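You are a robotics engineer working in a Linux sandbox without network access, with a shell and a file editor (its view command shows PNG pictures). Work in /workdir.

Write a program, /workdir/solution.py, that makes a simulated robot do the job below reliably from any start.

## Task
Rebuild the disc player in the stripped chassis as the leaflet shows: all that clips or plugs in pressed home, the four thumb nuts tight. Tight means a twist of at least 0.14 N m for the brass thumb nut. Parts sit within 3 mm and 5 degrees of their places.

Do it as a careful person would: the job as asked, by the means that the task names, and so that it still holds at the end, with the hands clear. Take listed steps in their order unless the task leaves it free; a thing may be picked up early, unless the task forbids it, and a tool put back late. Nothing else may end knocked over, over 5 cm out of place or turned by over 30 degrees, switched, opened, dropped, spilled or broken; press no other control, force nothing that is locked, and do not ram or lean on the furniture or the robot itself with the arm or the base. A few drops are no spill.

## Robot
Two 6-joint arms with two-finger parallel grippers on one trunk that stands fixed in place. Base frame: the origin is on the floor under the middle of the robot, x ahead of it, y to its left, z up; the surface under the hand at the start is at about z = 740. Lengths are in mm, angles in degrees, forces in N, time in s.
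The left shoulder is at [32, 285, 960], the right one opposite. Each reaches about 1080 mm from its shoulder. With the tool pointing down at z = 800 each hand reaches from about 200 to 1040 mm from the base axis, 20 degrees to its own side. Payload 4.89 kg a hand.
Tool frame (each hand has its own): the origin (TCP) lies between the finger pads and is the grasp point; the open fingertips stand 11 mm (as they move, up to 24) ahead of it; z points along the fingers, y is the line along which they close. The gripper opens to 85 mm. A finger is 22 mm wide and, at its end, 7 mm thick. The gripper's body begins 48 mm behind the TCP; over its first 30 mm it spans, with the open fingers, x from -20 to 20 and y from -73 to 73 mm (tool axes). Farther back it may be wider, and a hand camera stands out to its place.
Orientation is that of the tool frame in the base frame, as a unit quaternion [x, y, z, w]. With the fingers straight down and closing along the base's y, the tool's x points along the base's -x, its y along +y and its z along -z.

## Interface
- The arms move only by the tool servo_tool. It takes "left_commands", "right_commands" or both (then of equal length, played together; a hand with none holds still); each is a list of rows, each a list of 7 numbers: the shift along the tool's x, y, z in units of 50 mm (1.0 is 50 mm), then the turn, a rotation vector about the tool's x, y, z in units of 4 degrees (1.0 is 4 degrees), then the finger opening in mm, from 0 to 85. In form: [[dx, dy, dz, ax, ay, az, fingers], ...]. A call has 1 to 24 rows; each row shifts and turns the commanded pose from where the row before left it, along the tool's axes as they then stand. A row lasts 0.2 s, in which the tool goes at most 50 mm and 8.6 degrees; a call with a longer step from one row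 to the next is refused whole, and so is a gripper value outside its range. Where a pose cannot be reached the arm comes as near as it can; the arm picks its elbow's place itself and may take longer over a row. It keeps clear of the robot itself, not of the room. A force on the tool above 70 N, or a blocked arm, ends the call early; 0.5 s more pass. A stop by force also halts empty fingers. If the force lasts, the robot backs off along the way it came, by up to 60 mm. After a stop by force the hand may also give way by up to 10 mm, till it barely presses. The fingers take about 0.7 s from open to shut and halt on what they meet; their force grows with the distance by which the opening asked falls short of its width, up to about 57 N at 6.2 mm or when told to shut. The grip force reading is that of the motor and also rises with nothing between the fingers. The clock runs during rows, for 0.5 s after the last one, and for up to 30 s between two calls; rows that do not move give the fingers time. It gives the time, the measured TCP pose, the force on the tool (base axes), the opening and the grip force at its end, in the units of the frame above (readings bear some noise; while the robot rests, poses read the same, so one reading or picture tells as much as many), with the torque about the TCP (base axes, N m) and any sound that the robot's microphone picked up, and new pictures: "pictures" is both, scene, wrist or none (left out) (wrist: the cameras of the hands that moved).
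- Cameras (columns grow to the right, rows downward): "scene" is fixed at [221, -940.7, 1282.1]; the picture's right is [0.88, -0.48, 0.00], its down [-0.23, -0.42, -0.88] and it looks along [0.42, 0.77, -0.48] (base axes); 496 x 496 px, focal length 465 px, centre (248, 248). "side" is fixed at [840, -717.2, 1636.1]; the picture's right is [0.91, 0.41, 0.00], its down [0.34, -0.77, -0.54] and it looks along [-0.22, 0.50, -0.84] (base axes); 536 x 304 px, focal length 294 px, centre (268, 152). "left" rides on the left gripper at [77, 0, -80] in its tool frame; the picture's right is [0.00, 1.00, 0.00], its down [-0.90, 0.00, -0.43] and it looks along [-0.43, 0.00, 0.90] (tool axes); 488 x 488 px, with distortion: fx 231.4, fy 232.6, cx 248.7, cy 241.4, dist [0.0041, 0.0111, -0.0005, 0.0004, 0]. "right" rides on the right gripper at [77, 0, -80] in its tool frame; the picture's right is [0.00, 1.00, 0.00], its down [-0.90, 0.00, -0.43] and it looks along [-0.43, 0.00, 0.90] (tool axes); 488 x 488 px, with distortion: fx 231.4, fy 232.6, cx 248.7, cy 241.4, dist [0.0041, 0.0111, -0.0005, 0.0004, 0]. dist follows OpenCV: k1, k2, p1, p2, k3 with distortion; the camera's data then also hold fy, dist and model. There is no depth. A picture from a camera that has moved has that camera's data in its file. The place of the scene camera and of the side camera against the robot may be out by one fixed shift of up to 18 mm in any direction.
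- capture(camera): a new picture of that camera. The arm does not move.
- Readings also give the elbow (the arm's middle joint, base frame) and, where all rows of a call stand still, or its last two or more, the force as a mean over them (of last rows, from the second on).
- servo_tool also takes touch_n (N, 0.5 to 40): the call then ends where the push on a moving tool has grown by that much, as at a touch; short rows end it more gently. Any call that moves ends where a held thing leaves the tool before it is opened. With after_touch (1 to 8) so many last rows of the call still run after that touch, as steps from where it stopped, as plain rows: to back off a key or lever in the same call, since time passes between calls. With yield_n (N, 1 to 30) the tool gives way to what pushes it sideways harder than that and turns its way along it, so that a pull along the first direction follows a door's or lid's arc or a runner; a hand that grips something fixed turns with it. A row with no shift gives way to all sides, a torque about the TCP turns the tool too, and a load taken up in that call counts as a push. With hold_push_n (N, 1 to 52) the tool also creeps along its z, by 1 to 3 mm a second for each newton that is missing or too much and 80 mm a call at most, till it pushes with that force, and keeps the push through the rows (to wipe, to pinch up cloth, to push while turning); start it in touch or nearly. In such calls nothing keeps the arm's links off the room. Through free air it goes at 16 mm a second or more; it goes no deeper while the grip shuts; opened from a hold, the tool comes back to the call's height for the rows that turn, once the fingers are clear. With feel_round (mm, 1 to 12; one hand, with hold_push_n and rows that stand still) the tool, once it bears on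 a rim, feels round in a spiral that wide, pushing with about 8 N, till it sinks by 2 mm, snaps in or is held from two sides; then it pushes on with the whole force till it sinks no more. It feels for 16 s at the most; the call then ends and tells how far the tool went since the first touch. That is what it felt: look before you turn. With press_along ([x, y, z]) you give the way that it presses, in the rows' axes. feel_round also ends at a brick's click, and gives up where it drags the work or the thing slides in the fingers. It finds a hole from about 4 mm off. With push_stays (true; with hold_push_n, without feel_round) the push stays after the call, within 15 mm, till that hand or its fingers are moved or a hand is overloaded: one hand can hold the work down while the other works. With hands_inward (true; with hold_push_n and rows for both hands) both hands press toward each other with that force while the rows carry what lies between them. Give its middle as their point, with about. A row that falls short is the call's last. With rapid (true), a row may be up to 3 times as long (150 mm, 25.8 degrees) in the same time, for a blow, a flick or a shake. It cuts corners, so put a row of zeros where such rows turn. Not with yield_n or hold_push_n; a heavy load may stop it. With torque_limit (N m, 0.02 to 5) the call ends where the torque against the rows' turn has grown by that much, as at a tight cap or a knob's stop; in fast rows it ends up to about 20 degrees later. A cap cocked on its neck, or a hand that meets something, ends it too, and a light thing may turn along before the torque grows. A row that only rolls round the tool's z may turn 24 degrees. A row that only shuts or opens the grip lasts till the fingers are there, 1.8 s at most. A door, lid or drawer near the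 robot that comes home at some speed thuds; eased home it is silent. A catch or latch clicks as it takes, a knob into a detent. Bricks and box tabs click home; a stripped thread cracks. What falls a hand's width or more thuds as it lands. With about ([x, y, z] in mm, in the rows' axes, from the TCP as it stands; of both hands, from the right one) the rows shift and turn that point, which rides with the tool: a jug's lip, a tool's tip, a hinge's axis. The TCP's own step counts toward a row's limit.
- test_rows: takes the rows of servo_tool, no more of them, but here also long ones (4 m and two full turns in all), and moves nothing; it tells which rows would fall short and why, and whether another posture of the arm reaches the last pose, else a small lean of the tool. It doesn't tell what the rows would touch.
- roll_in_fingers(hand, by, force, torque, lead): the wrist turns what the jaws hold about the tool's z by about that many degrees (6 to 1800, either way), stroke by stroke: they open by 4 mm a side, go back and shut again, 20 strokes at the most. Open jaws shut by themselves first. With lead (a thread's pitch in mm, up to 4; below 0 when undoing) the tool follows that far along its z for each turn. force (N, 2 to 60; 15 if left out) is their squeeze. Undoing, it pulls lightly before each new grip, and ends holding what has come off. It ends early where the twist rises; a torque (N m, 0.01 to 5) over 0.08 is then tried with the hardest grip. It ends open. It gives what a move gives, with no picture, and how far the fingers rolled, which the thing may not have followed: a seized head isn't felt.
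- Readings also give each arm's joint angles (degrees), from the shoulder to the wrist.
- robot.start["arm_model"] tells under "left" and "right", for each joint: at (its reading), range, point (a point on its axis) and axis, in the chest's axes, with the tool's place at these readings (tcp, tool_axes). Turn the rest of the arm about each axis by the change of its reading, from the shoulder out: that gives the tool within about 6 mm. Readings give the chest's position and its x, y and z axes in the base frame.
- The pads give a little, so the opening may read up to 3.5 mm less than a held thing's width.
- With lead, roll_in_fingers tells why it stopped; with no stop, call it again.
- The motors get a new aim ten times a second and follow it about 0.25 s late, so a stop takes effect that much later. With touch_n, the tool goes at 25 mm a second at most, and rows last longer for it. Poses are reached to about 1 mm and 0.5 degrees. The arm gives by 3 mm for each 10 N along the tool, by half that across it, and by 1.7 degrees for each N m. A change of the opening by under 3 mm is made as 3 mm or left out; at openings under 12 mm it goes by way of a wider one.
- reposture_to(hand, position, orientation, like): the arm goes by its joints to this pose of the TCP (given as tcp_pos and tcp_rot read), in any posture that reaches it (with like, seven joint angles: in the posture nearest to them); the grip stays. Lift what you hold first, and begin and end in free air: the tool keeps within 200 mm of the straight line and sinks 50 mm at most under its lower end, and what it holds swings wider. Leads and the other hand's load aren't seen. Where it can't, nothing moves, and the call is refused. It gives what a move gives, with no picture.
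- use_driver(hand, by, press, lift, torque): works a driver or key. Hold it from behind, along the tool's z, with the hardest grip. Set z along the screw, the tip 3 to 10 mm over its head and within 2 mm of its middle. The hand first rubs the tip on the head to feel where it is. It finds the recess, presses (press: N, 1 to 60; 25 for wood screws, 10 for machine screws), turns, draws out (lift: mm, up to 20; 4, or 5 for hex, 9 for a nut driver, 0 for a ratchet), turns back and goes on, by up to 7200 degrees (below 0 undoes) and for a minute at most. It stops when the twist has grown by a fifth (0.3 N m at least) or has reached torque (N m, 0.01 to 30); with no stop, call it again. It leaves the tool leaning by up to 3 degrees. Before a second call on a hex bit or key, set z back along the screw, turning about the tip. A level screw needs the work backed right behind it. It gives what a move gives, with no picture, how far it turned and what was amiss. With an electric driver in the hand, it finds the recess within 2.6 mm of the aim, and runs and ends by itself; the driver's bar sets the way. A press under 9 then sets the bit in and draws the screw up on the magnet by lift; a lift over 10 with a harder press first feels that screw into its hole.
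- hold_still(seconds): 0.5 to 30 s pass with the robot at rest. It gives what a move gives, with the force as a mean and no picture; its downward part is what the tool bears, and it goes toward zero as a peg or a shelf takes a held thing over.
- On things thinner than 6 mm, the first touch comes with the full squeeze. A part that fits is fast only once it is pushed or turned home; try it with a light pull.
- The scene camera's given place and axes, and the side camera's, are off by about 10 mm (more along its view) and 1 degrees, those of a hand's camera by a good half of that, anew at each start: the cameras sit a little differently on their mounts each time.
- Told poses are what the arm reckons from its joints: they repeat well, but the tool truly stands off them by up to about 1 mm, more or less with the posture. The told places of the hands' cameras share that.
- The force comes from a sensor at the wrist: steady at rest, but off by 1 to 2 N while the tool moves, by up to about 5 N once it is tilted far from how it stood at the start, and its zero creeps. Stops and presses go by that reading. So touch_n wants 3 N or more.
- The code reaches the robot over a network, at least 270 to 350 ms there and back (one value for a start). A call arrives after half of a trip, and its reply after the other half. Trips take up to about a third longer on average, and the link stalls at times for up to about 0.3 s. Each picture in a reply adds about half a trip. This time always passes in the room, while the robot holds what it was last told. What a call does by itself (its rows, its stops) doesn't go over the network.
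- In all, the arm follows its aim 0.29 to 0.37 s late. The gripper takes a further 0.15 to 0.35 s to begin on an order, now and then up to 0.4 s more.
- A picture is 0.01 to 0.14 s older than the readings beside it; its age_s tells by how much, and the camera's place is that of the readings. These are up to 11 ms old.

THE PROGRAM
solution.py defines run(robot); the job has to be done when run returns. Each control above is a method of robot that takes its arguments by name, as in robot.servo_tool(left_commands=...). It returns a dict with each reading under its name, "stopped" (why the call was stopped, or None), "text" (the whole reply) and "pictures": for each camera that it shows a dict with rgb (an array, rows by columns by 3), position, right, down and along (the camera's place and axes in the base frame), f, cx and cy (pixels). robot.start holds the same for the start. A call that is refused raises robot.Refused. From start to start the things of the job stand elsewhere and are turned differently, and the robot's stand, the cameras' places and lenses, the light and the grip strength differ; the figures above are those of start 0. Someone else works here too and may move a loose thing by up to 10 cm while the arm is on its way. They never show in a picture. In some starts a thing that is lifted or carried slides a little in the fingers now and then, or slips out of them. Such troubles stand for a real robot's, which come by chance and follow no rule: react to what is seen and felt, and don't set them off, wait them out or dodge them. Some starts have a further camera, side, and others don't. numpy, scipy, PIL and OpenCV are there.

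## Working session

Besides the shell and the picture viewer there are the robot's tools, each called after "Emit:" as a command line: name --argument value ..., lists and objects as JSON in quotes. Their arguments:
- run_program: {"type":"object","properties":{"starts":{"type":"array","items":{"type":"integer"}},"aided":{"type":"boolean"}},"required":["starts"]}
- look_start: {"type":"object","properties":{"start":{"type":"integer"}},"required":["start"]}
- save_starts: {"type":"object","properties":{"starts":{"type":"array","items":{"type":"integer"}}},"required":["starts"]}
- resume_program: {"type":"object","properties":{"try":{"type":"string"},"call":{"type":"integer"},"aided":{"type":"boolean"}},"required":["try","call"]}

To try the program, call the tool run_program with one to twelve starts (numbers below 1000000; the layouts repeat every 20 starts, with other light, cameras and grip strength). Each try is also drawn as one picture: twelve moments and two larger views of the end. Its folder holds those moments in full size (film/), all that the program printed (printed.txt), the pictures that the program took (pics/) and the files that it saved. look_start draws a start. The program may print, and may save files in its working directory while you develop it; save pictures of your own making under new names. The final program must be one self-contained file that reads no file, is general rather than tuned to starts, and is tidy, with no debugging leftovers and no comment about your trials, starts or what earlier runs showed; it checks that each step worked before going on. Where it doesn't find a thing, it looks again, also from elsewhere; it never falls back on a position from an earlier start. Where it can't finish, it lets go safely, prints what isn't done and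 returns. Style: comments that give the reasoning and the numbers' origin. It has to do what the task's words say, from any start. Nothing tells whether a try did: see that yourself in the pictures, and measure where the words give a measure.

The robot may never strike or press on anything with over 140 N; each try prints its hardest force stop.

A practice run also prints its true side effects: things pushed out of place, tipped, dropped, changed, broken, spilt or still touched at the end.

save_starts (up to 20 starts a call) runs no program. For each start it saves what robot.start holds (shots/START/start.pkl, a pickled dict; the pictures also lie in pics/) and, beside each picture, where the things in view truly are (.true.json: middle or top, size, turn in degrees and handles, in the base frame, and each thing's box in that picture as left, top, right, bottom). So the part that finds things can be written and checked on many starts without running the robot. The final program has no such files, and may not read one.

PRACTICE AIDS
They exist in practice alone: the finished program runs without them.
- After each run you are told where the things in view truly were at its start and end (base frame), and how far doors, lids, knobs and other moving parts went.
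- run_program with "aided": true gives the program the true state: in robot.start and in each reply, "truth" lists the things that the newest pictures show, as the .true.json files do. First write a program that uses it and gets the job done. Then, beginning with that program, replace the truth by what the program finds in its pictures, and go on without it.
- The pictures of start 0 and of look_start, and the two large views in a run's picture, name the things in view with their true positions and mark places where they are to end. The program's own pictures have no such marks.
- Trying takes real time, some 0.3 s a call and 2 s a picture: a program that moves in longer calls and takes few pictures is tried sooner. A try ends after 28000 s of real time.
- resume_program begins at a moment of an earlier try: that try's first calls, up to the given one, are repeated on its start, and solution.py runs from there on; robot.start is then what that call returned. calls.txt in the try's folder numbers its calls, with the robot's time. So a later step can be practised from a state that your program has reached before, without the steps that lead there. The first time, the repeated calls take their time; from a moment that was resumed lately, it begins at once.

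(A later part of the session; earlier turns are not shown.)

```bash
cd /workdir && sed -n 60,90p src/b_models.py; cat src/c_vision.py
```

```text
    + sum((rod("metal", centre, 5, (FLOOR, 44)) for centre in STUDS), [])
    + sum((box("black", x, y, (FLOOR, 35.4)) for x in ((-74.5, -71.25), (-68.75, -65.5))
           for y in ((-73, -62), (-170, -159))), []))  # the display's guides

# The workplace is furnished round the chassis: mat, bench, wall, shelf, the foam holders that
# the parts come in, and the leaflet on its stand, which is an A3 sheet that leans back.
GROUND = Solid(box("mat", *MAT.T, (-MAT_THICKNESS, 0))
               + box("wood", (-385, 420), (-900, 550), (-60, -MAT_THICKNESS)))
FURNITURE = Solid(box("", (415, 600), (-900, 900), (-60, 900)) + box("", (-1100, -96), (622, 900), (-60, 900)))
SHEET = Solid(box("paper", (0, 0.3), across(420), (0, 297)))
LEAFLET = Solid(box("paper", (-1, 12), across(422), (-6, 300)) + box("paper", (12, 150), across(422), (-6, 200)))
LEAFLET_PLACE = shift(220, 0, -3) @ turn(Y, 30)
TUNER_HOLDER = shift(85.5, -312, 8)
HOLDERS = Solid(
    box("pink", (67, 104), (-316, -308), (0, 8))  # for the tuner
    + sum((box("pink", x, y, (0, 20)) for x in ((144, 152), (154, 162))  # the display
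           for y in ((-420, -410), (-334, -324))), [])
    + sum((box("pink", x, y, (0, 12)) for x in ((143.7, 151.7), (162.3, 170.3))  # the panel
           for y in ((-100, -80), (160, 180))), [])
    + sum((box("pink", x, y, (0, top)) for x, top in (((172, 176.5), 13), ((176.5, 183.5), 8), ((183.5, 188), 13))
           for y in ((275.5, 280.5), (299.5, 304.5))), []))  # and the fuse


def eyelets(xs, y):
    return mirrored(sum((spot("pad", (x, y), 8.8, 1.6) + spot("hole", (x, y), 4.5, 1.6) for x in xs), []))


DECODER = Solid(
    box("green", across(130), across(88), (0, 1.6)) + eyelets((-58, 38), 37)
    + rod("navy", (0, 0), 20, (1.6, 27.6)) + spot("metal", (0, 0), 15.3, 27.6)  # capacitor
    + box("black", (-50, -26), (-11, 15), (1.6, 4.6))  # chip
# ---------------------------------------------------------------------------------------------
# Seeing: fitting the edges of a solid to the hand cameras' pictures
# ---------------------------------------------------------------------------------------------

class View:
    """One picture of a hand camera."""

    COARSE = 4  # pixels to a cell of the masks

    def __init__(self, picture, eye, opening):
        self.eye, self.opening = eye, opening
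        self.focal = np.array([picture["f"], picture.get("fy", picture["f"])])
        self.centre = np.array([picture["cx"], picture["cy"]])
        self.dist = picture.get("dist", np.zeros(5))
        self.told = told_place(picture)
        self.rgb = picture["rgb"]
        self.smooth = cv2.GaussianBlur(self.rgb.astype(np.uint16) * 256, (0, 0), 0.6)
        # Most of any picture is mat, bench or chassis, which are about equally bright.
        self.brightness = np.percentile(np.log(self.rgb[len(self.rgb) // 3::4, ::4] + 4.0).mean(2), 62)

    @property
    def camera(self):
        return self.told @ self.eye.mount

    @property
    def tool(self):
        return self.told @ inverse(self.eye.told)

    def hiders(self, things):
        """The hand and these things, in the camera's frame."""
        back = inverse(self.camera)
        return ([(hand(round(self.opening)), inverse(self.eye.on_tool))]
                + [(solid, back @ place) for solid, place in things])

    def edges(self, solid, place, things, reach):
        spacing = np.clip(round(solid.extent / 20) / 2 + 0.5, 1, 3)
        return Edges(self, solid, inverse(self.camera) @ place, self.hiders(things), reach, spacing)

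    def project(self, points):
        """Pixels of points given in the camera's frame, by OpenCV's lens model."""
        depth = np.maximum(points[..., 2], 1e-3)
        x, y = np.clip(points[..., 0] / depth, -2, 2), np.clip(points[..., 1] / depth, -2, 2)
        k1, k2, p1, p2, k3 = self.dist
        r = x * x + y * y
        scale = 1 + r * (k1 + r * (k2 + r * k3))
        return np.stack([x * scale + 2 * p1 * x * y + p2 * (r + 2 * x * x),
                         y * scale + p1 * (r + 2 * y * y) + 2 * p2 * x * y],
                        axis=-1) * self.focal + self.centre

    def inside(self, pixels, border=6):
        return ((pixels > border) & (pixels < np.array(self.rgb.shape[1::-1]) - border)).all(-1)

    def shows(self, points, hiders):
        """Which of these points, given in the camera's frame, are in the picture and not hidden."""
        keep = self.inside(self.project(points)) & (points[:, 2] > 20)
        keep[keep] = (first_hit(hiders, np.zeros(3), unit(points[keep]))
                      > np.linalg.norm(points[keep], axis=1) - 1.5)
        return keep

    def rays(self):
        """A ray in the camera's frame for every COARSE-th pixel."""
        pixels = np.dstack(np.meshgrid(*(np.arange(0.0, n, self.COARSE) for n in self.rgb.shape[1::-1])))
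        flat = (pixels - self.centre) / self.focal
        for _ in range(3):
            rays = np.dstack([flat, np.ones(flat.shape[:2])])
            flat = flat + (pixels - self.project(rays)) / self.focal
        return unit(rays)

    def bare(self, things):
        """A coarse mask of the pixels that show neither the hand nor one of these things."""
        rays = self.rays()
        free = np.isinf(first_hit(self.hiders(things), np.zeros(3), rays.reshape(-1, 3)))
        return cv2.erode(free.reshape(rays.shape[:2]).astype(np.float32), np.ones((2, 2)))

    def colours(self, pixels):
        return sample(self.smooth, pixels) / np.float32(256)

    def tones(self, points):
        """At points given in the camera's frame: brightness, red against blue and green against
        both, as logarithms and taken from the mat's, so that exposure and cast drop out."""
        mix = np.float32([[1 / 3, 1, -0.5], [1 / 3, 0, 1], [1 / 3, -1, -0.5]])
        return np.log(self.colours(self.project(points)) + 4) @ mix - np.float32([self.brightness, *self.eye.cast])


def told_place(picture):
    axes = np.column_stack([picture["right"], picture["down"], picture["along"]])
    return pose(picture["position"], Rotation.from_matrix(axes).as_matrix())


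def sample(image, pixels):
    """Bilinear lookup of an array of pixels whose last axis is (column, row)."""
    grid = pixels.reshape(-1, pixels.shape[-2], 2).astype(np.float32)
    found = cv2.remap(image, grid, None, cv2.INTER_LINEAR, borderMode=cv2.BORDER_REPLICATE)
    return found.reshape(pixels.shape[:-1] + image.shape[2:])


class Edges:
    """The edges that a solid should show in a view, and the contrast found across each.

    place is the solid's pose in the camera's frame; hiders are (solid, pose) in that frame too.
    strength[i, k] tells how much of an edge lies offsets[k] pixels beside point i, and
    slope[i] how far that point's image moves across the edge for each unit of a twist()."""

    def __init__(self, view, solid, place, hiders, reach, spacing):
        points, tangents = solid.outline(inverse(place)[:3, 3], spacing)
        seen = apply(place, points)
        keep = view.shows(seen, hiders)
        self.points, seen = points[keep], seen[keep]
        if not keep.any():
            return
        self.pixels = view.project(seen)
        motion = np.stack([view.project(seen + 0.01 * axis) - self.pixels
                           for axis in place[:3, :3].T], axis=1) / 0.01
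        along = unit(np.einsum("nk,nkp->np", tangents[keep], motion))
        self.normals = along[:, ::-1] * (1, -1)
        push = np.einsum("nkp,np->nk", motion, self.normals)
        self.slope = np.hstack([push, np.radians(np.cross(self.points, push))])
        # Colour profiles in half-pixel steps, on three lines side by side to tame the grain.
        steps = np.arange(-reach - 1, reach + 1.1, 0.5)
        self.offsets = steps[1:-1]
        lines = (self.pixels[:, None, None] + np.array([-1.3, 0, 1.3])[:, None, None]
                 * along[:, None, None] + steps[:, None] * self.normals[:, None, None])
        colour = view.colours(lines)
        profile = colour.mean(1)
        self.contrast = np.linalg.norm(profile[:, 2:] - profile[:, :-2], axis=2)
        askew = np.linalg.norm(colour[:, 2] - colour[:, 0], axis=2)[:, 1:-1] / 2.6
        # Saturating at about 10 levels a pixel keeps a glint from outvoting a faint true edge.
        clear = np.maximum(self.contrast - askew - 1.5, 0)
        self.strength = clear / (clear + 10)

    def __len__(self):
        return len(self.points)

    def nearest(self, expected, width):
        """For each point, the offset of the likeliest edge near the expected one, and a weight."""
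        c = self.contrast
        peak = (c[:, 1:-1] >= c[:, :-2]) & (c[:, 1:-1] > c[:, 2:])
        bend = np.minimum(c[:, :-2] - 2 * c[:, 1:-1] + c[:, 2:], -1e-6)
        where = self.offsets[1:-1] + 0.25 * np.clip((c[:, :-2] - c[:, 2:]) / bend, -1, 1)
        worth = peak * self.strength[:, 1:-1] / (1 + ((where - expected[:, None]) / width) ** 2) ** 2
        each, best = np.arange(len(c)), worth.argmax(1)
        return where[each, best], worth[each, best]


def best_step(sets, slopes, start):
    """The step, a few units from start at most, that lays the edges on the most contrast.

    A random search that narrows on its best tries, so that no single wrong edge can trap it."""
    strength, slope = np.vstack([edges.strength for edges in sets]), np.vstack(slopes)
    random = np.random.default_rng(0)
    few = random.permutation(len(slope))[:500]
    strength, slope = strength[few], slope[few]
    ridge = strength - cv2.blur(strength, (17, 1), borderType=cv2.BORDER_REFLECT)
    mean, root = np.zeros(len(start)), np.eye(len(start))
    best = mean
    for count, soften in ((2500, 2.5), (800, 2.0), (600, 1.5), (400, 1.0)):
        table = np.pad(cv2.GaussianBlur(ridge, (13, 1), soften), ((0, 0), (1, 1)))
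        tries = np.vstack([best, mean + random.normal(size=(count, len(start))) @ root.T])
        column = np.rint(2 * tries @ slope.T).astype(int) + table.shape[1] // 2
        score = table[np.arange(len(slope)), np.clip(column, 0, table.shape[1] - 1)].mean(1)
        score -= 0.002 * ((tries - start) ** 2).sum(1)
        top = tries[np.argsort(-score)[:20]]
        best, mean = top[0], top[:8].mean(0)
        root = np.linalg.cholesky(np.cov(top.T) + 0.001 * np.eye(len(start)))
    return best


def refine_step(sets, slopes, start, width):
    """Robust least squares on the nearest edges; a unit away from start costs as much as a
    pixel's miss at one point."""
    slope, step = np.vstack(slopes), np.zeros(len(start))
    for narrowing in (1.5, 1.2, 1.0, 1.0):
        found = [edges.nearest(each @ step, width * narrowing) for edges, each in zip(sets, slopes)]
        offset, weight = (np.concatenate(column) for column in zip(*found))
        step = np.linalg.solve((slope.T * weight) @ slope + np.eye(len(start)),
                               (slope.T * weight) @ offset + start)
    return step


def leeway(frame, shifts, turns):
    """How far a thing may be off, along and about a frame's axes, as steps in the thing's own."""
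    return adjoint(frame) * np.r_[shifts, turns]


def fit(solid, place, views, freedom, things=(), reach=12):
    """The solid's pose that best suits the views, and how well it does (0 to 1).

    freedom is a leeway() round place; reach is how many pixels off the first guess may be."""
    total, sets = np.zeros(6), []
    for reach, width in [(reach, None)] * (reach > 5) + [(5, 2.0), (4, 1.2), (4, 0.8)]:
        sets = [edges for edges in (view.edges(solid, place, things, reach) for view in views) if len(edges)]
        if sum(map(len, sets)) < 12:
            return place, 0.0
        slopes = [edges.slope @ freedom for edges in sets]
        step = refine_step(sets, slopes, -total, width) if width else best_step(sets, slopes, -total)
        total, place = total + step, place @ twist(freedom @ step)
    return place, np.concatenate([edges.nearest(each @ step, 1.2)[1] for edges, each in zip(sets, slopes)]).mean()


def find_fingers(eye, views):
    """A first correction of the camera's seat, which may be out by 20 mm along its view."""
    tries = []
    for along in (0, -9, 9, -18, 18):
        eye.mount = shift(0, 0, along)
        tries.append((calibrate(eye, views)[1], eye.mount))
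    eye.mount = max(tries, key=lambda each: each[0])[1]


def calibrate(eye, views, frame=None):
    """Corrects the camera's seat by its own fingers and, if its pose is roughly given, by the
    chassis. Returns the chassis's pose and the fit's worth.

    The fingers fix where the camera sits; the chassis, seen from several sides, how it is turned."""
    freedom = np.diag([5, 5, 5] + [0.05 if frame is None else 0.5] * 3 + [3, 3, 2, 0.02, 0.02, 0.6])
    total = np.zeros(12)
    rough = [(28, None), (10, None)] if frame is None else [(10, None)]
    for reach, width in rough + [(5, 2.0), (4, 1.2), (4, 0.8), (4, 0.8)]:
        sets, slopes = [], []
        for view in views:
            place = inverse(eye.on_tool)
            seen = [(Edges(view, pads(view.opening), place, [], reach, 1), place, 0)]
            if frame is not None:
                seen.append((view.edges(CHASSIS, frame, (), reach), inverse(view.camera) @ frame, 1))
            for edges, place, moves in seen:
                if len(edges):
                    sets.append(edges)
                    slopes.append(np.c_[-edges.slope @ adjoint(inverse(place)), moves * edges.slope] @ freedom)
        if width:
            step = refine_step(sets, slopes, -total, width)
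        else:  # the rough search moves one thing only: the camera, or else the chassis
            step, free = np.zeros(12), slice(0, 3) if frame is None else slice(6, 12)
            step[free] = best_step(sets, [each[:, free] for each in slopes], -total[free])
        total += step
        eye.mount = eye.mount @ twist((freedom @ step)[:6])
        frame = None if frame is None else frame @ twist((freedom @ step)[6:])
    return frame, np.concatenate([edges.nearest(each @ step, 1.2)[1] for edges, each in zip(sets, slopes)]).mean()


def find_cast(eye, views, frame):
    """Sets the camera's colour cast to the tone of the mat, wherever these views show it."""
    spots = apply(frame, np.c_[np.random.default_rng(0).uniform(*MAT, (2000, 2)), np.zeros(2000)])
    tones = []
    for view in views:
        seen = apply(inverse(view.camera), spots)
        seen = seen[view.shows(seen, view.hiders([(CHASSIS, frame)]))]
        tones.extend(view.tones(seen) if len(seen) else [])
    eye.cast = eye.cast + np.median(tones, axis=0)[1:]


def find_leaflet(views, frame):
    """The leaflet stands behind the mat; it is wanted only so as to keep clear of it."""
    tries = []
    for x, y in itertools.product((215, 235), (0, -25, 25)):
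        place = frame @ shift(x, y, -3) @ turn(Y, 30)
        for reach in (20, 8):
            place, worth = fit(SHEET, place, views, leeway(LEVEL, (5, 7, 2), (0.1, 1, 0.5)), [(CHASSIS, frame)], reach)
        tries.append((worth, place))
        if worth > 0.5:
            break
    return max(tries, key=lambda each: each[0])
```

```bash
cd /workdir && cat src/d_search.py src/e_arm.py
```

```text
# ---------------------------------------------------------------------------------------------
# Searching: where on the bench do several pictures agree with a part's outline and colours?
# ---------------------------------------------------------------------------------------------

# Each material's usual tone (see View.tones) and its spread, measured under many lights.
TONES = {
    "mat": ((0, 0.01, 0), (0.25, 0.08, 0.04)), "wood": ((0, 0.81, 0.06), (0.3, 0.16, 0.05)),
    "green": ((-0.5, 0.28, 0.33), (0.35, 0.2, 0.17)), "brown": ((-0.35, 1.1, 0), (0.35, 0.4, 0.07)),
    "yellow": ((0, 1.17, 0.29), (0.4, 0.35, 0.12)), "brass": ((-0.35, 1.45, 0.28), (0.45, 0.45, 0.15)),
    "blue": ((-0.45, -0.5, -0.03), (0.35, 0.22, 0.06)), "black": ((-0.75, 0.25, -0.05), (0.35, 0.14, 0.06)),
    "glass": ((-1.1, 0.25, 0.05), (0.45, 0.4, 0.15)), "metal": ((0.05, 0.4, -0.01), (0.4, 0.25, 0.06)),
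    "steel": ((0.15, 0.25, 0), (0.35, 0.12, 0.05)), "white": ((0.35, 0.4, 0), (0.25, 0.17, 0.05)),
    "red": ((-0.8, 1.1, -0.36), (0.45, 0.4, 0.15)), "hole": ((-1.2, 0.3, 0), (0.6, 0.7, 0.15)),
}


def tone_match(tones, material):
    """From -1, where a tone is that of the bare mat or bench, to 1 for the material's."""
    def likelihood(name):
        mean, width = np.float32(TONES[name])
        return (1 + (((tones - mean) / width) ** 2).sum(-1) / 4) ** -3.5 / width.prod()

    own = likelihood(material)
    return 2 * own / (own + likelihood("mat") + likelihood("wood") + 1.5) - 1


def surface(solid, eye, count, margin=0):
    """Rays from an eye into the solid's box: the points they hit and the material there, and
    the points in the box that the other rays were aimed at."""
    aims = solid.centre + (solid.size + 2 * margin) * np.random.default_rng(0).uniform(-0.5, 0.5, (count, 3))
    depth, piece, _ = solid.cast(eye, unit(aims - eye))
    hit = np.isfinite(depth)
    return eye + unit(aims - eye)[hit] * depth[hit, None], solid.material[piece[hit]], aims[~hit]


def likeness(solid, place, views, things):
    """How well the pictures show the solid's colours at this pose and not round it, -1 to 1.
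    Small patches count for more than their share: it is they that tell a part's ends apart."""
    found, around = {}, []
    for view in views:
        local, hiders = inverse(view.camera) @ place, view.hiders(things)
        points, material, beside = surface(solid, inverse(local)[:3, 3], 700, 5)
        seen, beside = apply(local, points), apply(local, beside)
        shown = view.shows(seen, hiders)
        for name in set(material[shown]) & set(TONES):
            found.setdefault(name, []).extend(tone_match(view.tones(seen[shown & (material == name)]), name))
        beside = beside[view.shows(1e3 * beside, [each for each in hiders if each[0] is not GROUND])]  # on bare ground
        if len(beside) and found:
            around.extend(tone_match(view.tones(beside), max(found, key=lambda name: len(found[name]))))
    if not found:
        return 0.0
    own = np.average([np.mean(each) for each in found.values()], weights=[len(each) ** 0.5 for each in found.values()])
    # Glare can spoil any colour, so it must not outvote the many edges of a large part.
    return max(own - (np.mean(np.maximum(around, 0)) if around else 0), -10 / solid.extent)


class Relief:
    """Edges and colours at each cell of a grid over the bench, level by level, as the mean of
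    all views that see the cell. What really lies at a level agrees between views; the rest
    smears out. area holds the grid's corners in the frame, whose z is the mat's top."""

    LEVEL, SIDES, RIM = 4, 12, 40  # mm between levels; directions of edges; spare cells all round

    def __init__(self, views, frame, area, things, cell=2):
        self.frame, self.corner, self.cell, self.cache = frame, np.array(area[0], float), cell, {}
        self.size = tuple(((np.array(area[1]) - area[0]) // cell).astype(int).tolist())
        self.cells = np.dstack(np.meshgrid(*map(np.arange, self.size))) * cell + self.corner
        self.maps = [self.flatten(view, things) for view in views]

    def flatten(self, view, things):
        """A view laid out on the mat's plane: edge direction (doubled, so that its sign drops
        out), tones, and whether the pixel is of use. Also the camera's place over that plane."""
        camera = inverse(self.frame) @ view.camera
        x, y = (start + self.cell * np.arange(-self.RIM, count + self.RIM, 0.5)
                for start, count in zip(self.corner, self.size))
        seen = apply(inverse(camera), np.dstack([*np.meshgrid(x, y), np.zeros((len(y), len(x)))]))
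        pixels = view.project(seen)
        usable = sample(view.bare(things), pixels / view.COARSE) * view.inside(pixels, 2) * (seen[..., 2] > 30)
        tones = view.tones(seen)
        gx, gy = (cv2.Sobel(tones, cv2.CV_32F, k, 1 - k) / 8 for k in (1, 0))
        edge = np.dstack([(gx * gx - gy * gy).sum(2), 2 * (gx * gy).sum(2)])
        strength = np.sqrt(np.linalg.norm(edge, axis=2, keepdims=True)) + 1e-6
        edge = cv2.GaussianBlur(edge / (strength * (strength + 0.06)), (0, 0), 1.0)
        layers = np.dstack([edge, tones, np.ones_like(usable)]) * usable[..., None]
        return np.ascontiguousarray(layers[::2, ::2], np.float32), camera[:3, 3]

    def layer(self, level, what):
        """The evidence, in hundredths, for a material or an edge's direction (a number) at a level."""
        if level not in self.cache:
            stack = []
            for layers, eye in self.maps:
                # A higher plane's picture is the mat's, shrunk toward the point under the camera.
                scale, foot = eye[2] / max(eye[2] - level * self.LEVEL, 1), (eye[:2] - self.corner) / self.cell
                stack.append(cv2.warpAffine(layers, np.c_[scale * np.eye(2), foot * (1 - scale) + self.RIM],
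                                            self.size, flags=cv2.INTER_LINEAR | cv2.WARP_INVERSE_MAP))
            stack = np.array(stack)
            total, whole = stack.sum(0), stack[..., 5:] > 0.99
            tones, count = np.sort(np.where(whole, stack[..., 2:5], 9), axis=0), whole.sum(0)[None]
            median = (np.take_along_axis(tones, np.maximum(count - 1, 0) // 2, 0)  # leaves glare out
                      + np.take_along_axis(tones, count // 2, 0))[0] / 2
            self.cache[level] = total[..., :2] / (total[..., 5:] + 0.5), median, count[0, ..., 0] > 0
        if (level, what) not in self.cache:
            edge, tones, seen = self.cache[level]
            if what in TONES:
                found = tone_match(tones, what) * seen
            else:
                phase = 2 * np.pi * what / self.SIDES
                found = edge @ np.float32([-np.cos(phase), -np.sin(phase)])
            self.cache[level, what] = np.rint(100 * found).astype(np.int16)
        return self.cache[level, what]

    def heights(self, things):
        """For each cell, the height of the topmost of these things; -inf where none lies."""
        spots = apply(self.frame, np.insert(self.cells, 2, 0, axis=2)).reshape(-1, 3)
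        eye = apply(self.frame, (0, 0, 1e6))
        return 1e6 - first_hit(things, eye, unit(spots - eye)).reshape(self.cells.shape[:2])

    def matches(self, solid, rest, period, stances, count):
        """The best poses of a solid that rests so, as (score, pose); it looks the same again
        after turning by period degrees. Each stance is a lean, the height of the solid's lowest
        point, and a mask of the cells where it may lie like that."""
        rest = rest @ pose(-solid.centre)
        points, tangents, patches, materials = template(solid, rest)
        spots, hull = np.vstack([points, patches]), apply(rest, solid.creases(3)[0])
        steps = int(np.radians(period) * np.linalg.norm(spots[:, :2], axis=1).max() / self.cell / 1.3)
        (width, height), found = self.size, []
        for lean, base, mask in stances:
            left, top, columns, rows = cv2.boundingRect(mask.astype(np.uint8))
            for yaw in np.linspace(0, period, max(steps, 1), endpoint=False) if rows else ():
                turned = lean @ turn(Z, yaw)
                turned[2, 3] = base - (hull @ turned[2, :3]).min()
                cells = np.rint(apply(turned, spots) / (self.cell, self.cell, self.LEVEL)) + (left, top, 0)
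                sides = np.rint(np.arctan2(tangents @ turned[1, :3], tangents @ turned[0, :3]) / np.pi * self.SIDES)
                score = np.where(mask[top:top + rows, left:left + columns], 0, -15000).astype(np.int16)
                for (i, j, level), what in zip(cells.astype(int).tolist(), (sides % self.SIDES).tolist() + materials):
                    if -columns < i < width and -rows < j < height:
                        source = self.layer(level, what)[max(j, 0):j + rows, max(i, 0):i + columns]
                        score[max(-j, 0):, max(-i, 0):][:source.shape[0], :source.shape[1]] += source
                for _ in range(count):
                    _, best, _, (i, j) = cv2.minMaxLoc(score)
                    found.append((best / 100 / len(points),
                                  self.frame @ shift(*self.cells[top + j, left + i], 0) @ turned @ rest))
                    cv2.circle(score, (i, j), int(12 / self.cell), -15000, -1)
        return found


def template(solid, rest):
    """What shows from straight above: edge points with their tangents, and patches of colour."""
    random, eye = np.random.default_rng(0), apply(inverse(rest), (0.1, 0.2, 2000))
    points, tangents = solid.outline(eye, 1.5)
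    few = np.resize(random.permutation(len(points)), 100)
    patches, material, _ = surface(solid, eye, 1500)
    groups = [np.flatnonzero(material == name) for name in TONES]
    shares = np.sqrt([len(group) for group in groups])
    some = np.concatenate([group[:round(22 * share / shares.sum())] for group, share in zip(groups, shares)])
    return (apply(rest, points[few]), tangents[few] @ rest[:3, :3].T,
            apply(rest, patches[some]), material[some].tolist())


def best_views(views, solid, place, things, count):
    """The views that show most of the solid, and largest."""
    spots = apply(place, solid.centre + solid.size * np.random.default_rng(0).uniform(-0.4, 0.4, (24, 3)))
    ranked = []
    for view in views:
        seen = apply(inverse(view.camera), spots)
        ranked.append(view.shows(seen, view.hiders(things)).mean() / np.linalg.norm(seen.mean(0)))
    return [views[k] for k in np.argsort(ranked)[::-1][:count] if ranked[k] > 0.3 * max(ranked)]


def upright_at(solid, place):
    """A frame at the solid's middle with the base's axes, as seen from the solid's own."""
    return inverse(place) @ pose(apply(place, solid.centre))


def examine(kind, place, views, things):
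    """Fits a rough pose to the views. Returns how much it then looks like the part, and the pose.
    What reaches into the chassis or another part is a piece of that, however like it looks."""
    solid = kind.solid
    views, lean = best_views(views, solid, place, things, 5), min(10, 400 / solid.extent)
    for _ in range(2):
        freedom = leeway(upright_at(solid, place), (2, 2, 2), (lean, lean, lean / 2))
        place, worth = fit(solid, place, views, freedom, things, reach=9)
    overlap = -min(clearance((solid, place), each, -2.5) for each in things if each[0] not in (HOLDERS, LEAFLET))
    return worth + 0.3 * likeness(solid, place, views, things) - 0.08 * (overlap - 2.5), place


def jostle(kind, score, place, views, things):
    """Tries to better a doubtful find by fitting it from poses all round it."""
    solid = kind.solid
    for start in kind.tumbled(place) if kind.spin is Z else ():
        score, place = max((score, place), examine(kind, start, views, things), key=first)
    for step in np.random.default_rng(0).normal(size=(12, 6)) if kind.spin is not Z else ():
        freedom = leeway(upright_at(solid, place), (4, 4, 3), [min(14, 400 / solid.extent)] * 3)
        score, place = max((score, place), examine(kind, place @ twist(freedom @ step), views, things), key=first)
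    return score, place


def by_its_buttons(place, views, things):
    """The front panel's outline is the same end for end, and tells little of a shift along it.
    Its pale buttons settle both; where they do not show, they are on the side not seen."""
    spots = np.array([[(-5.02, y, z + dz) for y, z in BUTTONS] for dz in (0, -9, 9)])

    def pallor(place):
        found = []
        for view in views:
            local = inverse(view.camera) @ place
            seen = apply(local, spots)
            if unit(seen[0, 1]) @ local[:3, 0] > 0.3:
                middle, below, above = view.tones(seen)[..., 0]
                paler = np.clip(middle - np.maximum(below, above), 0, 0.6)
                found.extend(paler[view.shows(seen[0], view.hiders(things))] - 0.15)
        return sum(found)

    tries = [max((each @ shift(0, y, 0) for y in sorted(range(-40, 41), key=abs)), key=pallor)
             for each in (place, place @ HALF_TURN)]
    best = max(tries, key=pallor)
    return best if pallor(best) > 0.4 else max((place, place @ HALF_TURN), key=pallor)


def by_its_hole(place, views):
    """A nut's wheel fits the pictures either way round. Its dark hole tells where the boss is,
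    since the hole's mouth stands 3.5 mm off the wheel on that side."""
    disc = [apply(turn(Z, degrees), radius * X) for radius in (0.8, 1.8) for degrees in range(0, 360, 45)]

    def brightness(place):
        total = 0
        for view in views:
            local = inverse(view.camera) @ place
            mouth = NUT.size[2] * (local[:3, 3] @ local[:3, 2] < 0)
            total += view.tones(apply(local, disc + mouth * Z))[:, 0].sum()
        return total

    wheel = pose(NUT.middle[0])
    return min((place, place @ wheel @ turn(X, 180) @ inverse(wheel)), key=brightness)


def on_the_bench(kind, relief, heights):
    """The stances of a part outside the chassis. Across the mat's edge it leans down to the bench."""
    stances = [(LEVEL, base, np.isinf(heights)) for base in kind.bases]
    for (axis, end), degrees in itertools.product(np.ndindex(2, 2), kind.leans):
        outward = (2 * end - 1) * (relief.cells[..., axis] - MAT[end, axis])
        stances.append((turn(np.cross(Z, np.eye(3)[axis]), (2 * end - 1) * degrees), -MAT_THICKNESS,
                        np.isinf(heights) & (outward > -4) & (outward < min(kind.solid.extent, 30) + 2)))
    return stances


def in_the_chassis(kind, relief, heights):
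    """The stances of a part that has dropped into the chassis."""
    return [(LEVEL, deck, np.abs(heights - deck) < 4) for deck in DECKS]


def candidates(kind, rests, relief, stances, count):
    """Rough poses of a kind of part: a list for each of count spots, the likeliest first."""
    solid, found = kind.solid, []
    for rotation, period in rests:
        found += relief.matches(solid, rotation, period, stances, min(count, 7))
    found.sort(key=lambda each: -each[0])
    spots, middles = [], np.zeros((0, 3))
    for score, place in found[:1500]:
        gaps = np.linalg.norm(middles - apply(place, solid.centre), axis=1)
        if not len(gaps) or gaps.min() > max(12, 0.6 * solid.extent):
            if len(spots) < count and score > 0.1:
                spots.append([(score, place)])
                middles = np.vstack([middles, apply(place, solid.centre)])
        else:
            spot = spots[gaps.argmin()]
            if len(spot) < 4 and score > 0.75 * spot[0][0] and all(kind.apart(place, other)[1] > 22 for _, other in spot):
                spot.append((score, place))
    return [[place for _, place in spot] for spot in spots]


def search(kind, count, spots, views, things):
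    """Those of the spots at which the views show a part of this kind that is not one of the things,
    as (score, pose). Parts score 0.3 to 0.85 and what merely resembles them 0.3 at most."""
    found, doubtful, known = [], [], [place for solid, place in things if solid is kind.solid]

    def note(score, place):
        if score > 0.27 and all(kind.apart(place, other)[0] > 10 for other in known):
            found.append((score, by_its_buttons(place, views, things) if kind.solid is PANEL else place))
            known.append(place)

    for k, spot in enumerate(spots):
        if k > count and len(found) >= count:
            break
        score, place = max((examine(kind, place, views, things) for place in spot), key=first)
        if score < 0.36:
            doubtful.append((score, place))
        elif kind.spin is Z and (score < 0.42 or angle(place[:3, 2], Z) > 10):
            note(*jostle(kind, score, place, views, things))
        else:
            note(score, place)
    for score, place in sorted(doubtful, key=first, reverse=True)[:count + 2]:
        if score > 0.12 and sum(score > 0.36 for score, _ in found) < count:
            note(*jostle(kind, score, place, views, things))
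    return found


def find_chassis(views):
    """The chassis's rough pose, its open side toward the robot. Its mat lies on the bench."""
    relief = Relief(views, shift(0, 0, BENCH + MAT_THICKNESS), ((320, -440), (1000, 440)), [], cell=4)
    anywhere = [(LEVEL, CHASSIS.low[:, 2].min(), np.ones(relief.cells.shape[:2], bool))]
    tries = [relief.matches(CHASSIS, turn(Z, yaw), 0, anywhere, 1)[0] for yaw in np.arange(-12, 13, 1.5)]
    place = max(tries, key=first)[1]
    for reach in (10, 6):
        place, worth = fit(CHASSIS, place, views, leeway(LEVEL, (4, 4, 0.3), (0.01, 0.01, 1)), reach=reach)
    return place, worth
# ---------------------------------------------------------------------------------------------
# One arm: its kinematics, its moves and its camera
# ---------------------------------------------------------------------------------------------

DOWN = pose(rotation=np.diag([-1.0, 1.0, -1.0]))  # fingers down, camera toward the robot


class Trouble(Exception):
    """A step did not work out; it may be tried again."""


class Lost(Trouble):
    """The part is not where it was thought to be."""


class Stuck(Exception):
    """A step did not work out, and trying it again would not help."""


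class Eye:
    """A hand camera: told is its pose on the tool as reported, mount the correction to that,
    cast the mat's hue in its pictures."""

    def __init__(self, told):
        self.told, self.mount, self.cast = told, np.eye(4), np.array([-0.2, 0.03])

    @property
    def on_tool(self):
        return self.told @ self.mount


class Arm:
    # Read off robot.start["arm_model"]: link lengths, and how far the upper arm, the forearm
    # and the wrist stand toward the robot's middle from the first joint's axis.
    UPPER, FORE, WRIST, TOOL = 425, 392, 100, 242
    INSETS = 138, 7, 134

    def __init__(self, robot, side):
        self.robot, self.side = robot, side
        self.sign = 1 if side == "left" else -1
        model = robot.start["arm_model"][side]
        self.root = np.add(robot.start["chest position"], model["point"][0])
        self.limits = np.delete(np.array(model["range"]), 2, axis=0) + (4, -4)  # the third is fixed
        self.snaps, self.bent = 0, False
        self.read(robot.start)
        self.aim, self.jaw = self.tool, min(self.opening, 85)
        self.eye = Eye(inverse(self.tool) @ told_place(robot.start["pictures"][side]))

    def read(self, reply):
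        self.reply = reply
        self.tool = pose(reply[self.side + "_tcp_pos"],
                         Rotation.from_quat(reply[self.side + "_tcp_rot"]).as_matrix())
        self.opening = reply[self.side + "_opening"]
        self.force = np.array(reply[self.side + "_contact_force"])
        self.listen(reply)

    def listen(self, reply):
        self.snaps += any(line.startswith("heard") and "snap" in line for line in reply["text"].splitlines())

    def joints(self, tool):
        """The six joint angles for a tool pose, elbow up and wrist behind; None if out of reach."""
        wrist = tool[:3, 3] - self.TOOL * tool[:3, 2] - self.root
        radius = np.hypot(*wrist[:2])
        if radius < self.INSETS[2] + 30:
            return None
        heading = np.arctan2(wrist[1], wrist[0]) + self.sign * np.arcsin(self.INSETS[2] / radius)
        ahead = np.array([np.cos(heading), np.sin(heading), 0])
        left = np.cross(Z, ahead)
        link = unit(np.cross(tool[:3, 2], left))
        x, z = (wrist - self.WRIST * link) @ np.array([ahead, Z]).T
        cosine = (x * x + z * z - self.UPPER ** 2 - self.FORE ** 2) / (2 * self.UPPER * self.FORE)
        if abs(cosine) > 0.985:  # a straight elbow cannot follow small moves
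            return None
        elbow = np.arccos(cosine)
        shoulder = np.arctan2(x, z) - np.arctan2(self.FORE * np.sin(elbow), self.UPPER + self.FORE * cosine)
        found = np.degrees([-self.sign * heading, shoulder, elbow,
                            shoulder + elbow + np.arctan2(link[2], link @ ahead),
                            np.arccos(-self.sign * tool[:3, 2] @ left),
                            -self.sign * np.arctan2(link @ tool[:3, 1], -link @ tool[:3, 0])])
        within = (found > self.limits[:, 0]) & (found < self.limits[:, 1])
        return found if within.all() and 25 < found[4] < 155 else None  # the wrist locks at 0 and 180

    def chain(self, joints):
        """The tool pose at these joint angles, and balls (x, y, z, radius) that cover the arm."""
        frame = pose(self.root) @ turn(Z, -self.sign * joints[0])
        upper = frame @ turn(Y, joints[1])
        fore = upper @ shift(0, 0, self.UPPER) @ turn(Y, joints[2])
        link = fore @ shift(0, -self.sign * self.INSETS[2], self.FORE) @ turn(Y, -joints[3])
        wrist = link @ shift(self.WRIST, 0, 0) @ turn(X, self.sign * (joints[4] - 90))
        tool = wrist @ shift(0, 0, -self.TOOL) @ turn(Z, self.sign * joints[5]) @ DOWN
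        a, b, c = -self.sign * np.array(self.INSETS)
        spans = [(upper, (0, a, 150), (0, a, self.UPPER), 62), (fore, (0, b, 0), (0, b, self.FORE), 48),
                 (fore, (0, self.sign * 10, 0), (0, a, 0), 62),
                 (fore, (0, self.sign * 14, self.FORE - 70), (0, self.sign * 14, self.FORE), 50),
                 (fore, (0, 0, self.FORE), (0, c, self.FORE), 46),
                 (link, (-20, 0, 0), (self.WRIST, 0, 0), 46), (wrist, (0, 0, 20), (0, 0, -60), 46)]
        return tool, np.vstack([np.c_[apply(place, np.linspace(start, end, 8)), np.full(8, radius)]
                                for place, start, end, radius in spans])

    def rows(self, poses, jaw, stride):
        """servo_tool's rows through these poses: at most stride mm and 8.3 degrees each."""
        rows, last = [], self.aim
        for goal in poses:
            step = step_of(inverse(last) @ goal)
            count = max(1, int(np.ceil(max(np.linalg.norm(step[:3]) / stride, np.linalg.norm(step[3:]) / 8.3))))
            start = last
            for k in range(1, count + 1):
                here = start @ twist(step * k / count)
                rows.append(([*(step_of(inverse(last) @ here) / (50, 50, 50, 4, 4, 4)), jaw], here))
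                last = here
        return rows

    def move(self, poses, jaw=None, stride=48, rest=0, look=False, **options):
        """Moves through the poses and rests for some rows. Tells whether it got to the end."""
        self.jaw = self.jaw if jaw is None else float(np.clip(jaw, 0, 85))
        rows = self.rows(list(poses) + [poses[-1] if poses else self.aim] * rest, self.jaw, stride)
        while rows:
            now, rows = rows[:24], rows[24:]
            self.read(self.robot.servo_tool(**{self.side + "_commands": [row for row, _ in now]},
                                            pictures="wrist" if look and not rows else "none", **options))
            self.aim = now[-1][1]
            if self.reply["stopped"] or re.search("out of reach|leant on", self.reply["text"]):
                self.aim = self.tool
                if "left the tool" in (self.reply["stopped"] or ""):
                    raise Lost("it slipped out of the fingers")
                return False
        distance, degrees = apart(self.aim, self.tool)
        pushing, free = "hold_push_n" in options, np.linalg.norm(self.force) < 6
        if pushing or (free and (self.bent or distance > 3 or degrees > 1.5)):
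            self.aim = self.tool  # the robot has shifted its own aim
        self.bent = pushing or (self.bent and not free)
        return True

    def settle(self, goal, within, yaw=None):
        """Nudges the tool toward a pose, and if a tolerance is given, its yaw as well. The joints
        move in steps worth about 1 mm, so a small nudge does nothing or too much, and it may take a few."""
        for _ in range(4):
            miss = goal[:3, 3] - self.tool[:3, 3]
            degrees = step_of(goal @ inverse(self.tool))[5] if yaw else 0
            if (np.abs(miss) < within).all() and abs(degrees) <= (yaw or 0):
                break
            self.move([pose(self.aim[:3, 3] + 0.6 * miss, (turn(Z, 0.6 * degrees) @ self.aim)[:3, :3])])

    def lower(self, distance, force=5, **options):
        """Goes straight down, at 10 mm a second, till it touches. Tells whether it did."""
        return not self.move([moved(self.aim, -distance * Z)], stride=2, touch_n=force, **options)

    def push(self, force, **options):
        """Presses straight down, however the tool leans. Under load the arm bends sideways, by
        1 mm for each 7 N, so it first gives way to what is left of that from the last push."""
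        aside = self.force * (1, 1, 0) / 7 * (self.bent and "feel_round" not in options)
        self.move([moved(self.aim, aside)], rest=3, hold_push_n=force, press_along=list(-self.aim[2, :3]), **options)

    def roll(self, degrees, torque, lead):
        """Screws on what the fingers hold, and leaves them open. Tells whether the twist rose to
        the torque, and how far they rolled."""
        self.read(self.robot.roll_in_fingers(hand=self.side, by=degrees, torque=torque, lead=lead))
        self.aim, self.jaw = self.tool, self.opening
        text = self.reply["text"]
        return "rose to the torque" in text, abs(float(re.search(r"rolled: (\S+)", text)[1]))

    def view(self):
        """The picture that came with the last move, or a new one."""
        reply = self.reply
        if self.side not in (reply.get("pictures") or {}):
            reply = self.robot.capture(camera=self.side)
            self.listen(reply)
        return View(reply["pictures"][self.side], self.eye, self.opening)
```

```bash
cd /workdir && cat src/f_workplace.py src/g_looking.py
```

```text
# ---------------------------------------------------------------------------------------------
# The workplace as the program knows it, and ways through it
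# ---------------------------------------------------------------------------------------------

CRUISE = 80  # height of the lowest point on long ways: the finished player is 65 mm high


@dataclass(eq=False)
class Part:
    kind: Kind
    place: object = None  # its pose; None while it has not been found
    home: bool = False


def gap(tool, opening, things, limit, load=None):
    """The room left round the hand and its load (solid, pose in the tool), up to limit."""
    moving = [(hand(round(opening)), tool)] + ([(load[0], tool @ load[1])] if load else [])
    for one, other in itertools.product(moving, things):
        limit = clearance(one, other, limit)
        if limit < -2:
            break
    return limit


class Workplace:
    def __init__(self):
        # The frame is where the chassis stood at first; the chassis itself is loose and may shift.
        self.frame = self.chassis = shift(650, 0, BENCH + MAT_THICKNESS)  # until it has been seen
        self.leaflet = LEAFLET_PLACE
        self.parts = [Part(KINDS[step.name]) for step in STEPS]

    def fixtures(self):
        return ([(solid, self.frame) for solid in (GROUND, HOLDERS, FURNITURE)]
                + [(CHASSIS, self.chassis), (LEAFLET, self.frame @ self.leaflet)])

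    def move_chassis(self, place):
        for part in self.parts:
            if part.home:
                part.place = place @ inverse(self.chassis) @ part.place
        self.chassis = place

    def things(self, but=()):
        return self.fixtures() + [(part.kind.solid, part.place) for part in self.parts
                                  if part.place is not None and part not in but]

    def free_spot(self, side, but, rank=0):
        """The point on one half of the mat that has the most room round it; with a rank, the
        next best ones that lie elsewhere."""
        spots = apply(self.frame, [(x, side * y, 12) for x in range(-70, 161, 15) for y in range(240, 391, 15)])
        room = np.min([solid.distance(apply(inverse(place), spots)) for solid, place in self.things(but)[1:]], axis=0)
        merit = np.minimum(room, 90) - np.abs(spots[:, 0] - 650) / 20
        for _ in range(rank):
            merit[np.linalg.norm(spots - spots[merit.argmax()], axis=1) < 70] = -np.inf
        return spots[merit.argmax()] - 12 * Z

    def reaches(self, arm, tool):
        """Whether the arm gets to this pose with its links clear of the furniture."""
        joints = arm.joints(tool)
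        if joints is None:
            return False
        balls = arm.chain(joints)[1]
        return not any((solid.distance(apply(inverse(place), balls[:, :3])) < balls[:, 3] + 8).any()
                       for solid, place in self.fixtures())

    def free(self, arm, tool, opening, things, room, load=None):
        """Whether the arm gets to this pose with so much room round the hand and its load."""
        return self.reaches(arm, tool) and gap(tool, opening, things, room, load) >= room

    def aloft(self, arm, tool, load, height):
        """The pose lifted till all of hand and load is this far over the mat."""
        moving = [(hand(40), tool)] + ([(load[0], tool @ load[1])] if load else [])
        lowest = min(solid.bottom(place) for solid, place in moving)
        lifted = moved(tool, Z * max(0, self.frame[2, 3] + height - lowest))
        inward = unit((arm.root - tool[:3, 3]) * (1, 1, 0))
        for back in (0, 30, 60):  # far out, the arm has to draw in to get up
            if arm.joints(moved(lifted, inward * back)) is not None:
                return moved(lifted, inward * back)
        return lifted

    def route(self, arm, start, goal, *conditions):
        """Poses that lead from start to goal in free air, or None. Near the shelf the arm may
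        have to go round by the middle of its half of the mat."""
        way = self.leg(arm, start, goal, *conditions)
        if way is None:
            hub = self.frame @ shift(40, arm.sign * 220, 190) @ DOWN
            there = self.leg(arm, start, hub, *conditions)
            on = there and self.leg(arm, hub, goal, *conditions)
            way = on and there + on
        return way

    def leg(self, arm, start, goal, opening, things, load=None):
        """Up, over and down. The middle part runs evenly in the joints, which keeps it inside
        their ranges."""
        near = apart(start, goal)[0] < 130
        for height, room in [(0, 12)] * int(near) + [(CRUISE, 2), (CRUISE + 70, 2)]:
            up, over = (self.aloft(arm, end, load, height) for end in (start, goal))
            ends = arm.joints(up), arm.joints(over)
            if ends[0] is None or ends[1] is None:
                continue
            count = int(max(apart(up, over)[0] / 42, np.abs(ends[1] - ends[0]).max() / 7.5)) + 1
            middle = [arm.chain(joints)[0] for joints in np.linspace(*ends, count + 1)[1:-1]]
            halves = [a @ twist(step_of(inverse(a) @ b) * share) for a, b in ((start, up), (over, goal))
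                      for share in (0.3, 0.6, 1.0) if apart(a, b)[0] > 1]
            if all(self.free(arm, each, opening, things, room, load) for each in halves + middle):
                # The arm lags its aim by about 0.3 s; a second row at a corner keeps it square.
                return ([up, up] * int(apart(start, up)[0] > 1) + middle
                        + [over, over] * int(apart(over, goal)[0] > 1) + [goal])
        return None
# ---------------------------------------------------------------------------------------------
# Looking round: the chassis, the cameras' seats and the loose parts
# ---------------------------------------------------------------------------------------------

# Where loose parts are looked for, in the player's frame: left of the chassis, right, behind.
AREAS = {1: ((-340, 130), (300, 530)), -1: ((-340, -530), (300, -130)), 0: ((90, -280), (240, 320))}


class Looking:
    def __init__(self, robot):
        self.robot, self.room = robot, Workplace()
        self.arms = {arm.sign: arm for arm in (Arm(robot, "left"), Arm(robot, "right"))}
        self.active = None

    def travel(self, arm, goal, jaw=None, load=None, but=(), look=False):
        """Takes an arm to a pose through free air. Only one arm at a time is over the bench."""
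        if self.active not in (None, arm):
            self.park(self.active)
        self.active = arm
        opening = arm.opening if jaw is None else jaw
        way = self.room.route(arm, arm.aim, goal, min(opening, 85), self.room.things(but), load)
        if way is None:
            raise Trouble("no free way for the arm")
        if load:  # it comes down by feel, since things may have been moved
            arrived = arm.move(way[:-1], stride=30) and arm.move([goal], stride=5, rest=1, look=look, touch_n=12)
        else:
            arrived = arm.move(way, jaw, rest=1, look=look)
        if not arrived:
            raise Trouble("the arm was stopped on its way")

    def park(self, arm):
        self.active = None
        self.travel(arm, shift(400, arm.sign * 330, 1000) @ DOWN)
        self.active = None

    def look_from(self, arm, camera, yaw=0, tilt=12, jaw=85):
        """A view with the camera at or near this point of the player's frame, or None.

        The camera looks 25 degrees toward the fingers, so a tool tilted by 12 degrees sees what
        lies under it best; where that is too far out, the tool leans the other way."""
        frame, things = self.room.frame, self.room.things()
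        options = itertools.product((0, -12, -24, -36), (0, -30, -60, -90, 30), (0, -30, -60, -90))
        for lean, dx, dy in sorted(options, key=lambda each: np.hypot(*each[1:]) - 2 * each[0]):
            tool = frame @ turn(Z, yaw) @ turn(Y, tilt + lean) @ DOWN
            spot = apply(frame, np.add(camera, (dx, arm.sign * dy, 0)))
            tool = moved(tool, spot - (tool @ arm.eye.on_tool)[:3, 3])
            if self.room.free(arm, tool, jaw, things, 8) and self.room.route(arm, arm.aim, tool, 85, things):
                self.travel(arm, tool, jaw, look=True)
                return arm.view()
        return None

    def get_bearings(self, arm):
        """Finds the chassis and corrects the arm's camera by it. Returns the views taken."""
        views = [View(self.robot.start["pictures"][arm.side], arm.eye, self.robot.start[arm.side + "_opening"])]
        for x, y in ((590, 60), (500, 0), (680, 0), (590, 200)):
            self.travel(arm, shift(x, arm.sign * y, 1040) @ DOWN, 85, look=True)
            views.append(arm.view())
            find_fingers(arm.eye, views[-2:])
            frame, worth = find_chassis(views[-1:])
            if worth > 0.24:  # a chassis scores over 0.3
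                break
        else:
            raise Trouble("the chassis was not found")
        self.room.frame = self.room.chassis = frame
        for camera, yaw, tilt, jaw in (((-90, 20), 0, 0, 60), ((-20, 160), -75, 0, 25),
                                       ((0, -30), 75, 0, 85), ((-140, 120), 0, -12, 85)):
            views.append(self.look_from(arm, (camera[0], arm.sign * camera[1], 200), arm.sign * yaw, tilt, jaw))
        views = [view for view in views[1:] if view]
        self.room.frame = self.room.chassis = calibrate(arm.eye, views, frame)[0]
        find_cast(arm.eye, views, self.room.frame)
        return views

    def overview(self, arm, place):
        """Two views of a place from in front and above."""
        x, y, _ = (inverse(self.room.frame) @ place)[:3, 3]
        return list(filter(None, (self.look_from(arm, (x - 110, y + dy, 200), tilt=0) for dy in (-110, 110))))

    def see_chassis(self, arm):
        """Finds the chassis anew from above, in case it has been shifted."""
        room = self.room
        x, y, _ = (inverse(room.frame) @ room.chassis)[:3, 3]
        views = list(filter(None, (self.look_from(arm, (x - 60, y + dy, 260)) for dy in (-60, 60))))
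        parts = [(part.kind.solid, inverse(room.chassis) @ part.place) for part in room.parts if part.home]
        for place in (room.chassis, find_chassis(views)[0]) if views else ():
            for reach in (14, 6):
                place, worth = fit(CHASSIS, place, views, leeway(LEVEL, (4, 4, 0.3), (0.01, 0.01, 1)),
                                   [(solid, place @ each) for solid, each in parts], reach)
            if worth > 0.3:
                return room.move_chassis(place)

    def sweep(self, arm, height=220, offset=0):
        """Views that show each spot on an arm's side of the bench from two places or more."""
        stations = [(-240, 270), (-100, 270), (40, 270), (110, 120 + 40 * arm.sign), (180, 270),
                    (180, 400), (40, 400), (-100, 400), (-240, 400)]
        views = [self.look_from(arm, (x + offset, arm.sign * (y - offset), height)) for x, y in stations]
        return [view for view in views if view]

    def find(self, parts, views, area, fallen=False, hints=()):
        """Looks for these parts in an area of the player's frame and near the hinted poses, and
        notes those that show. For the bench the chassis is blanked out of the pictures; if they
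        may have fallen, its inside is searched as well."""
        if not views:
            return
        room, hiders = self.room, [(LEAFLET, self.room.frame @ self.room.leaflet)]
        ways = [(Relief(views, room.frame, area, hiders + [(CHASSIS, room.chassis)]), on_the_bench)]
        if fallen:
            ways.append((Relief(views, room.frame, area, hiders), in_the_chassis))
        for kind in KINDS.values():
            wanted = [part for part in parts if part.kind is kind and part.place is None]
            things, lists = [each for each in room.things() if each[0] not in (GROUND, FURNITURE)], []
            for relief, lying in ways if wanted else ():
                stances = lying(kind, relief, relief.heights([each for each in things if each[0] is not HOLDERS]))
                rests = [*kind.rests, *kind.falls * fallen]
                lists.append(candidates(kind, rests, relief, stances, len(wanted) + 8))
            spots = filter(None, itertools.chain([hints] * bool(wanted), *itertools.zip_longest(*lists)))
            found = search(kind, len(wanted), spots, views, things)
            for part, (_, place) in zip(wanted, sorted(found, key=first, reverse=True)):
                part.place = place

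    def look_round(self, parts, spot, hints=()):
        """Looks for these parts within 130 mm of a point: a thing is moved by 100 mm at most."""
        x, y, _ = apply(inverse(self.room.frame), spot)
        arm = self.arms[1 if y > 0 else -1]
        views = [self.look_from(arm, (x + dx, y + dy, 200)) for dx, dy in ((-70, -35), (-70, 35), (50, 60), (50, -60))]
        self.find(parts, list(filter(None, views)), ((x - 130, y - 130), (x + 130, y + 130)), True, hints)

    def look_again(self, parts, height):
        """Looks for these parts all over the bench, from other places than the survey's."""
        for side, arm in self.arms.items():
            if any(part.place is None for part in parts):
                self.find(parts, self.sweep(arm, height, 35), AREAS[side], True)
        for x, y in ((130, 130), (130, -90), (0, 90), (0, -90), (-190, 0)):
            if any(part.place is None for part in parts):
                self.look_round(parts, apply(self.room.frame, (x, y, 0)))

    def survey(self):
        self.park(self.arms[-1])
        over, swept = [], {}
        for side, arm in self.arms.items():
            over += self.get_bearings(arm)
            swept[side] = self.sweep(arm)
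        room = self.room
        swept[0] = over + [view for side in self.arms for view in swept[side]
                           if apply(inverse(room.frame), view.camera[:3, 3]) @ (1, -side / 2, 0) > -130]
        worth, leaflet = find_leaflet(swept[0], room.frame)
        if worth > 0.4:
            room.leaflet = inverse(room.frame) @ leaflet
        for side in (0, 1, -1):
            self.find([part for part in room.parts if part.kind.side == side], swept[side], AREAS[side])
        for side in (1, -1):
            if any(part.place is None for part in room.parts):
                self.find(room.parts, swept[side], AREAS[side])
```

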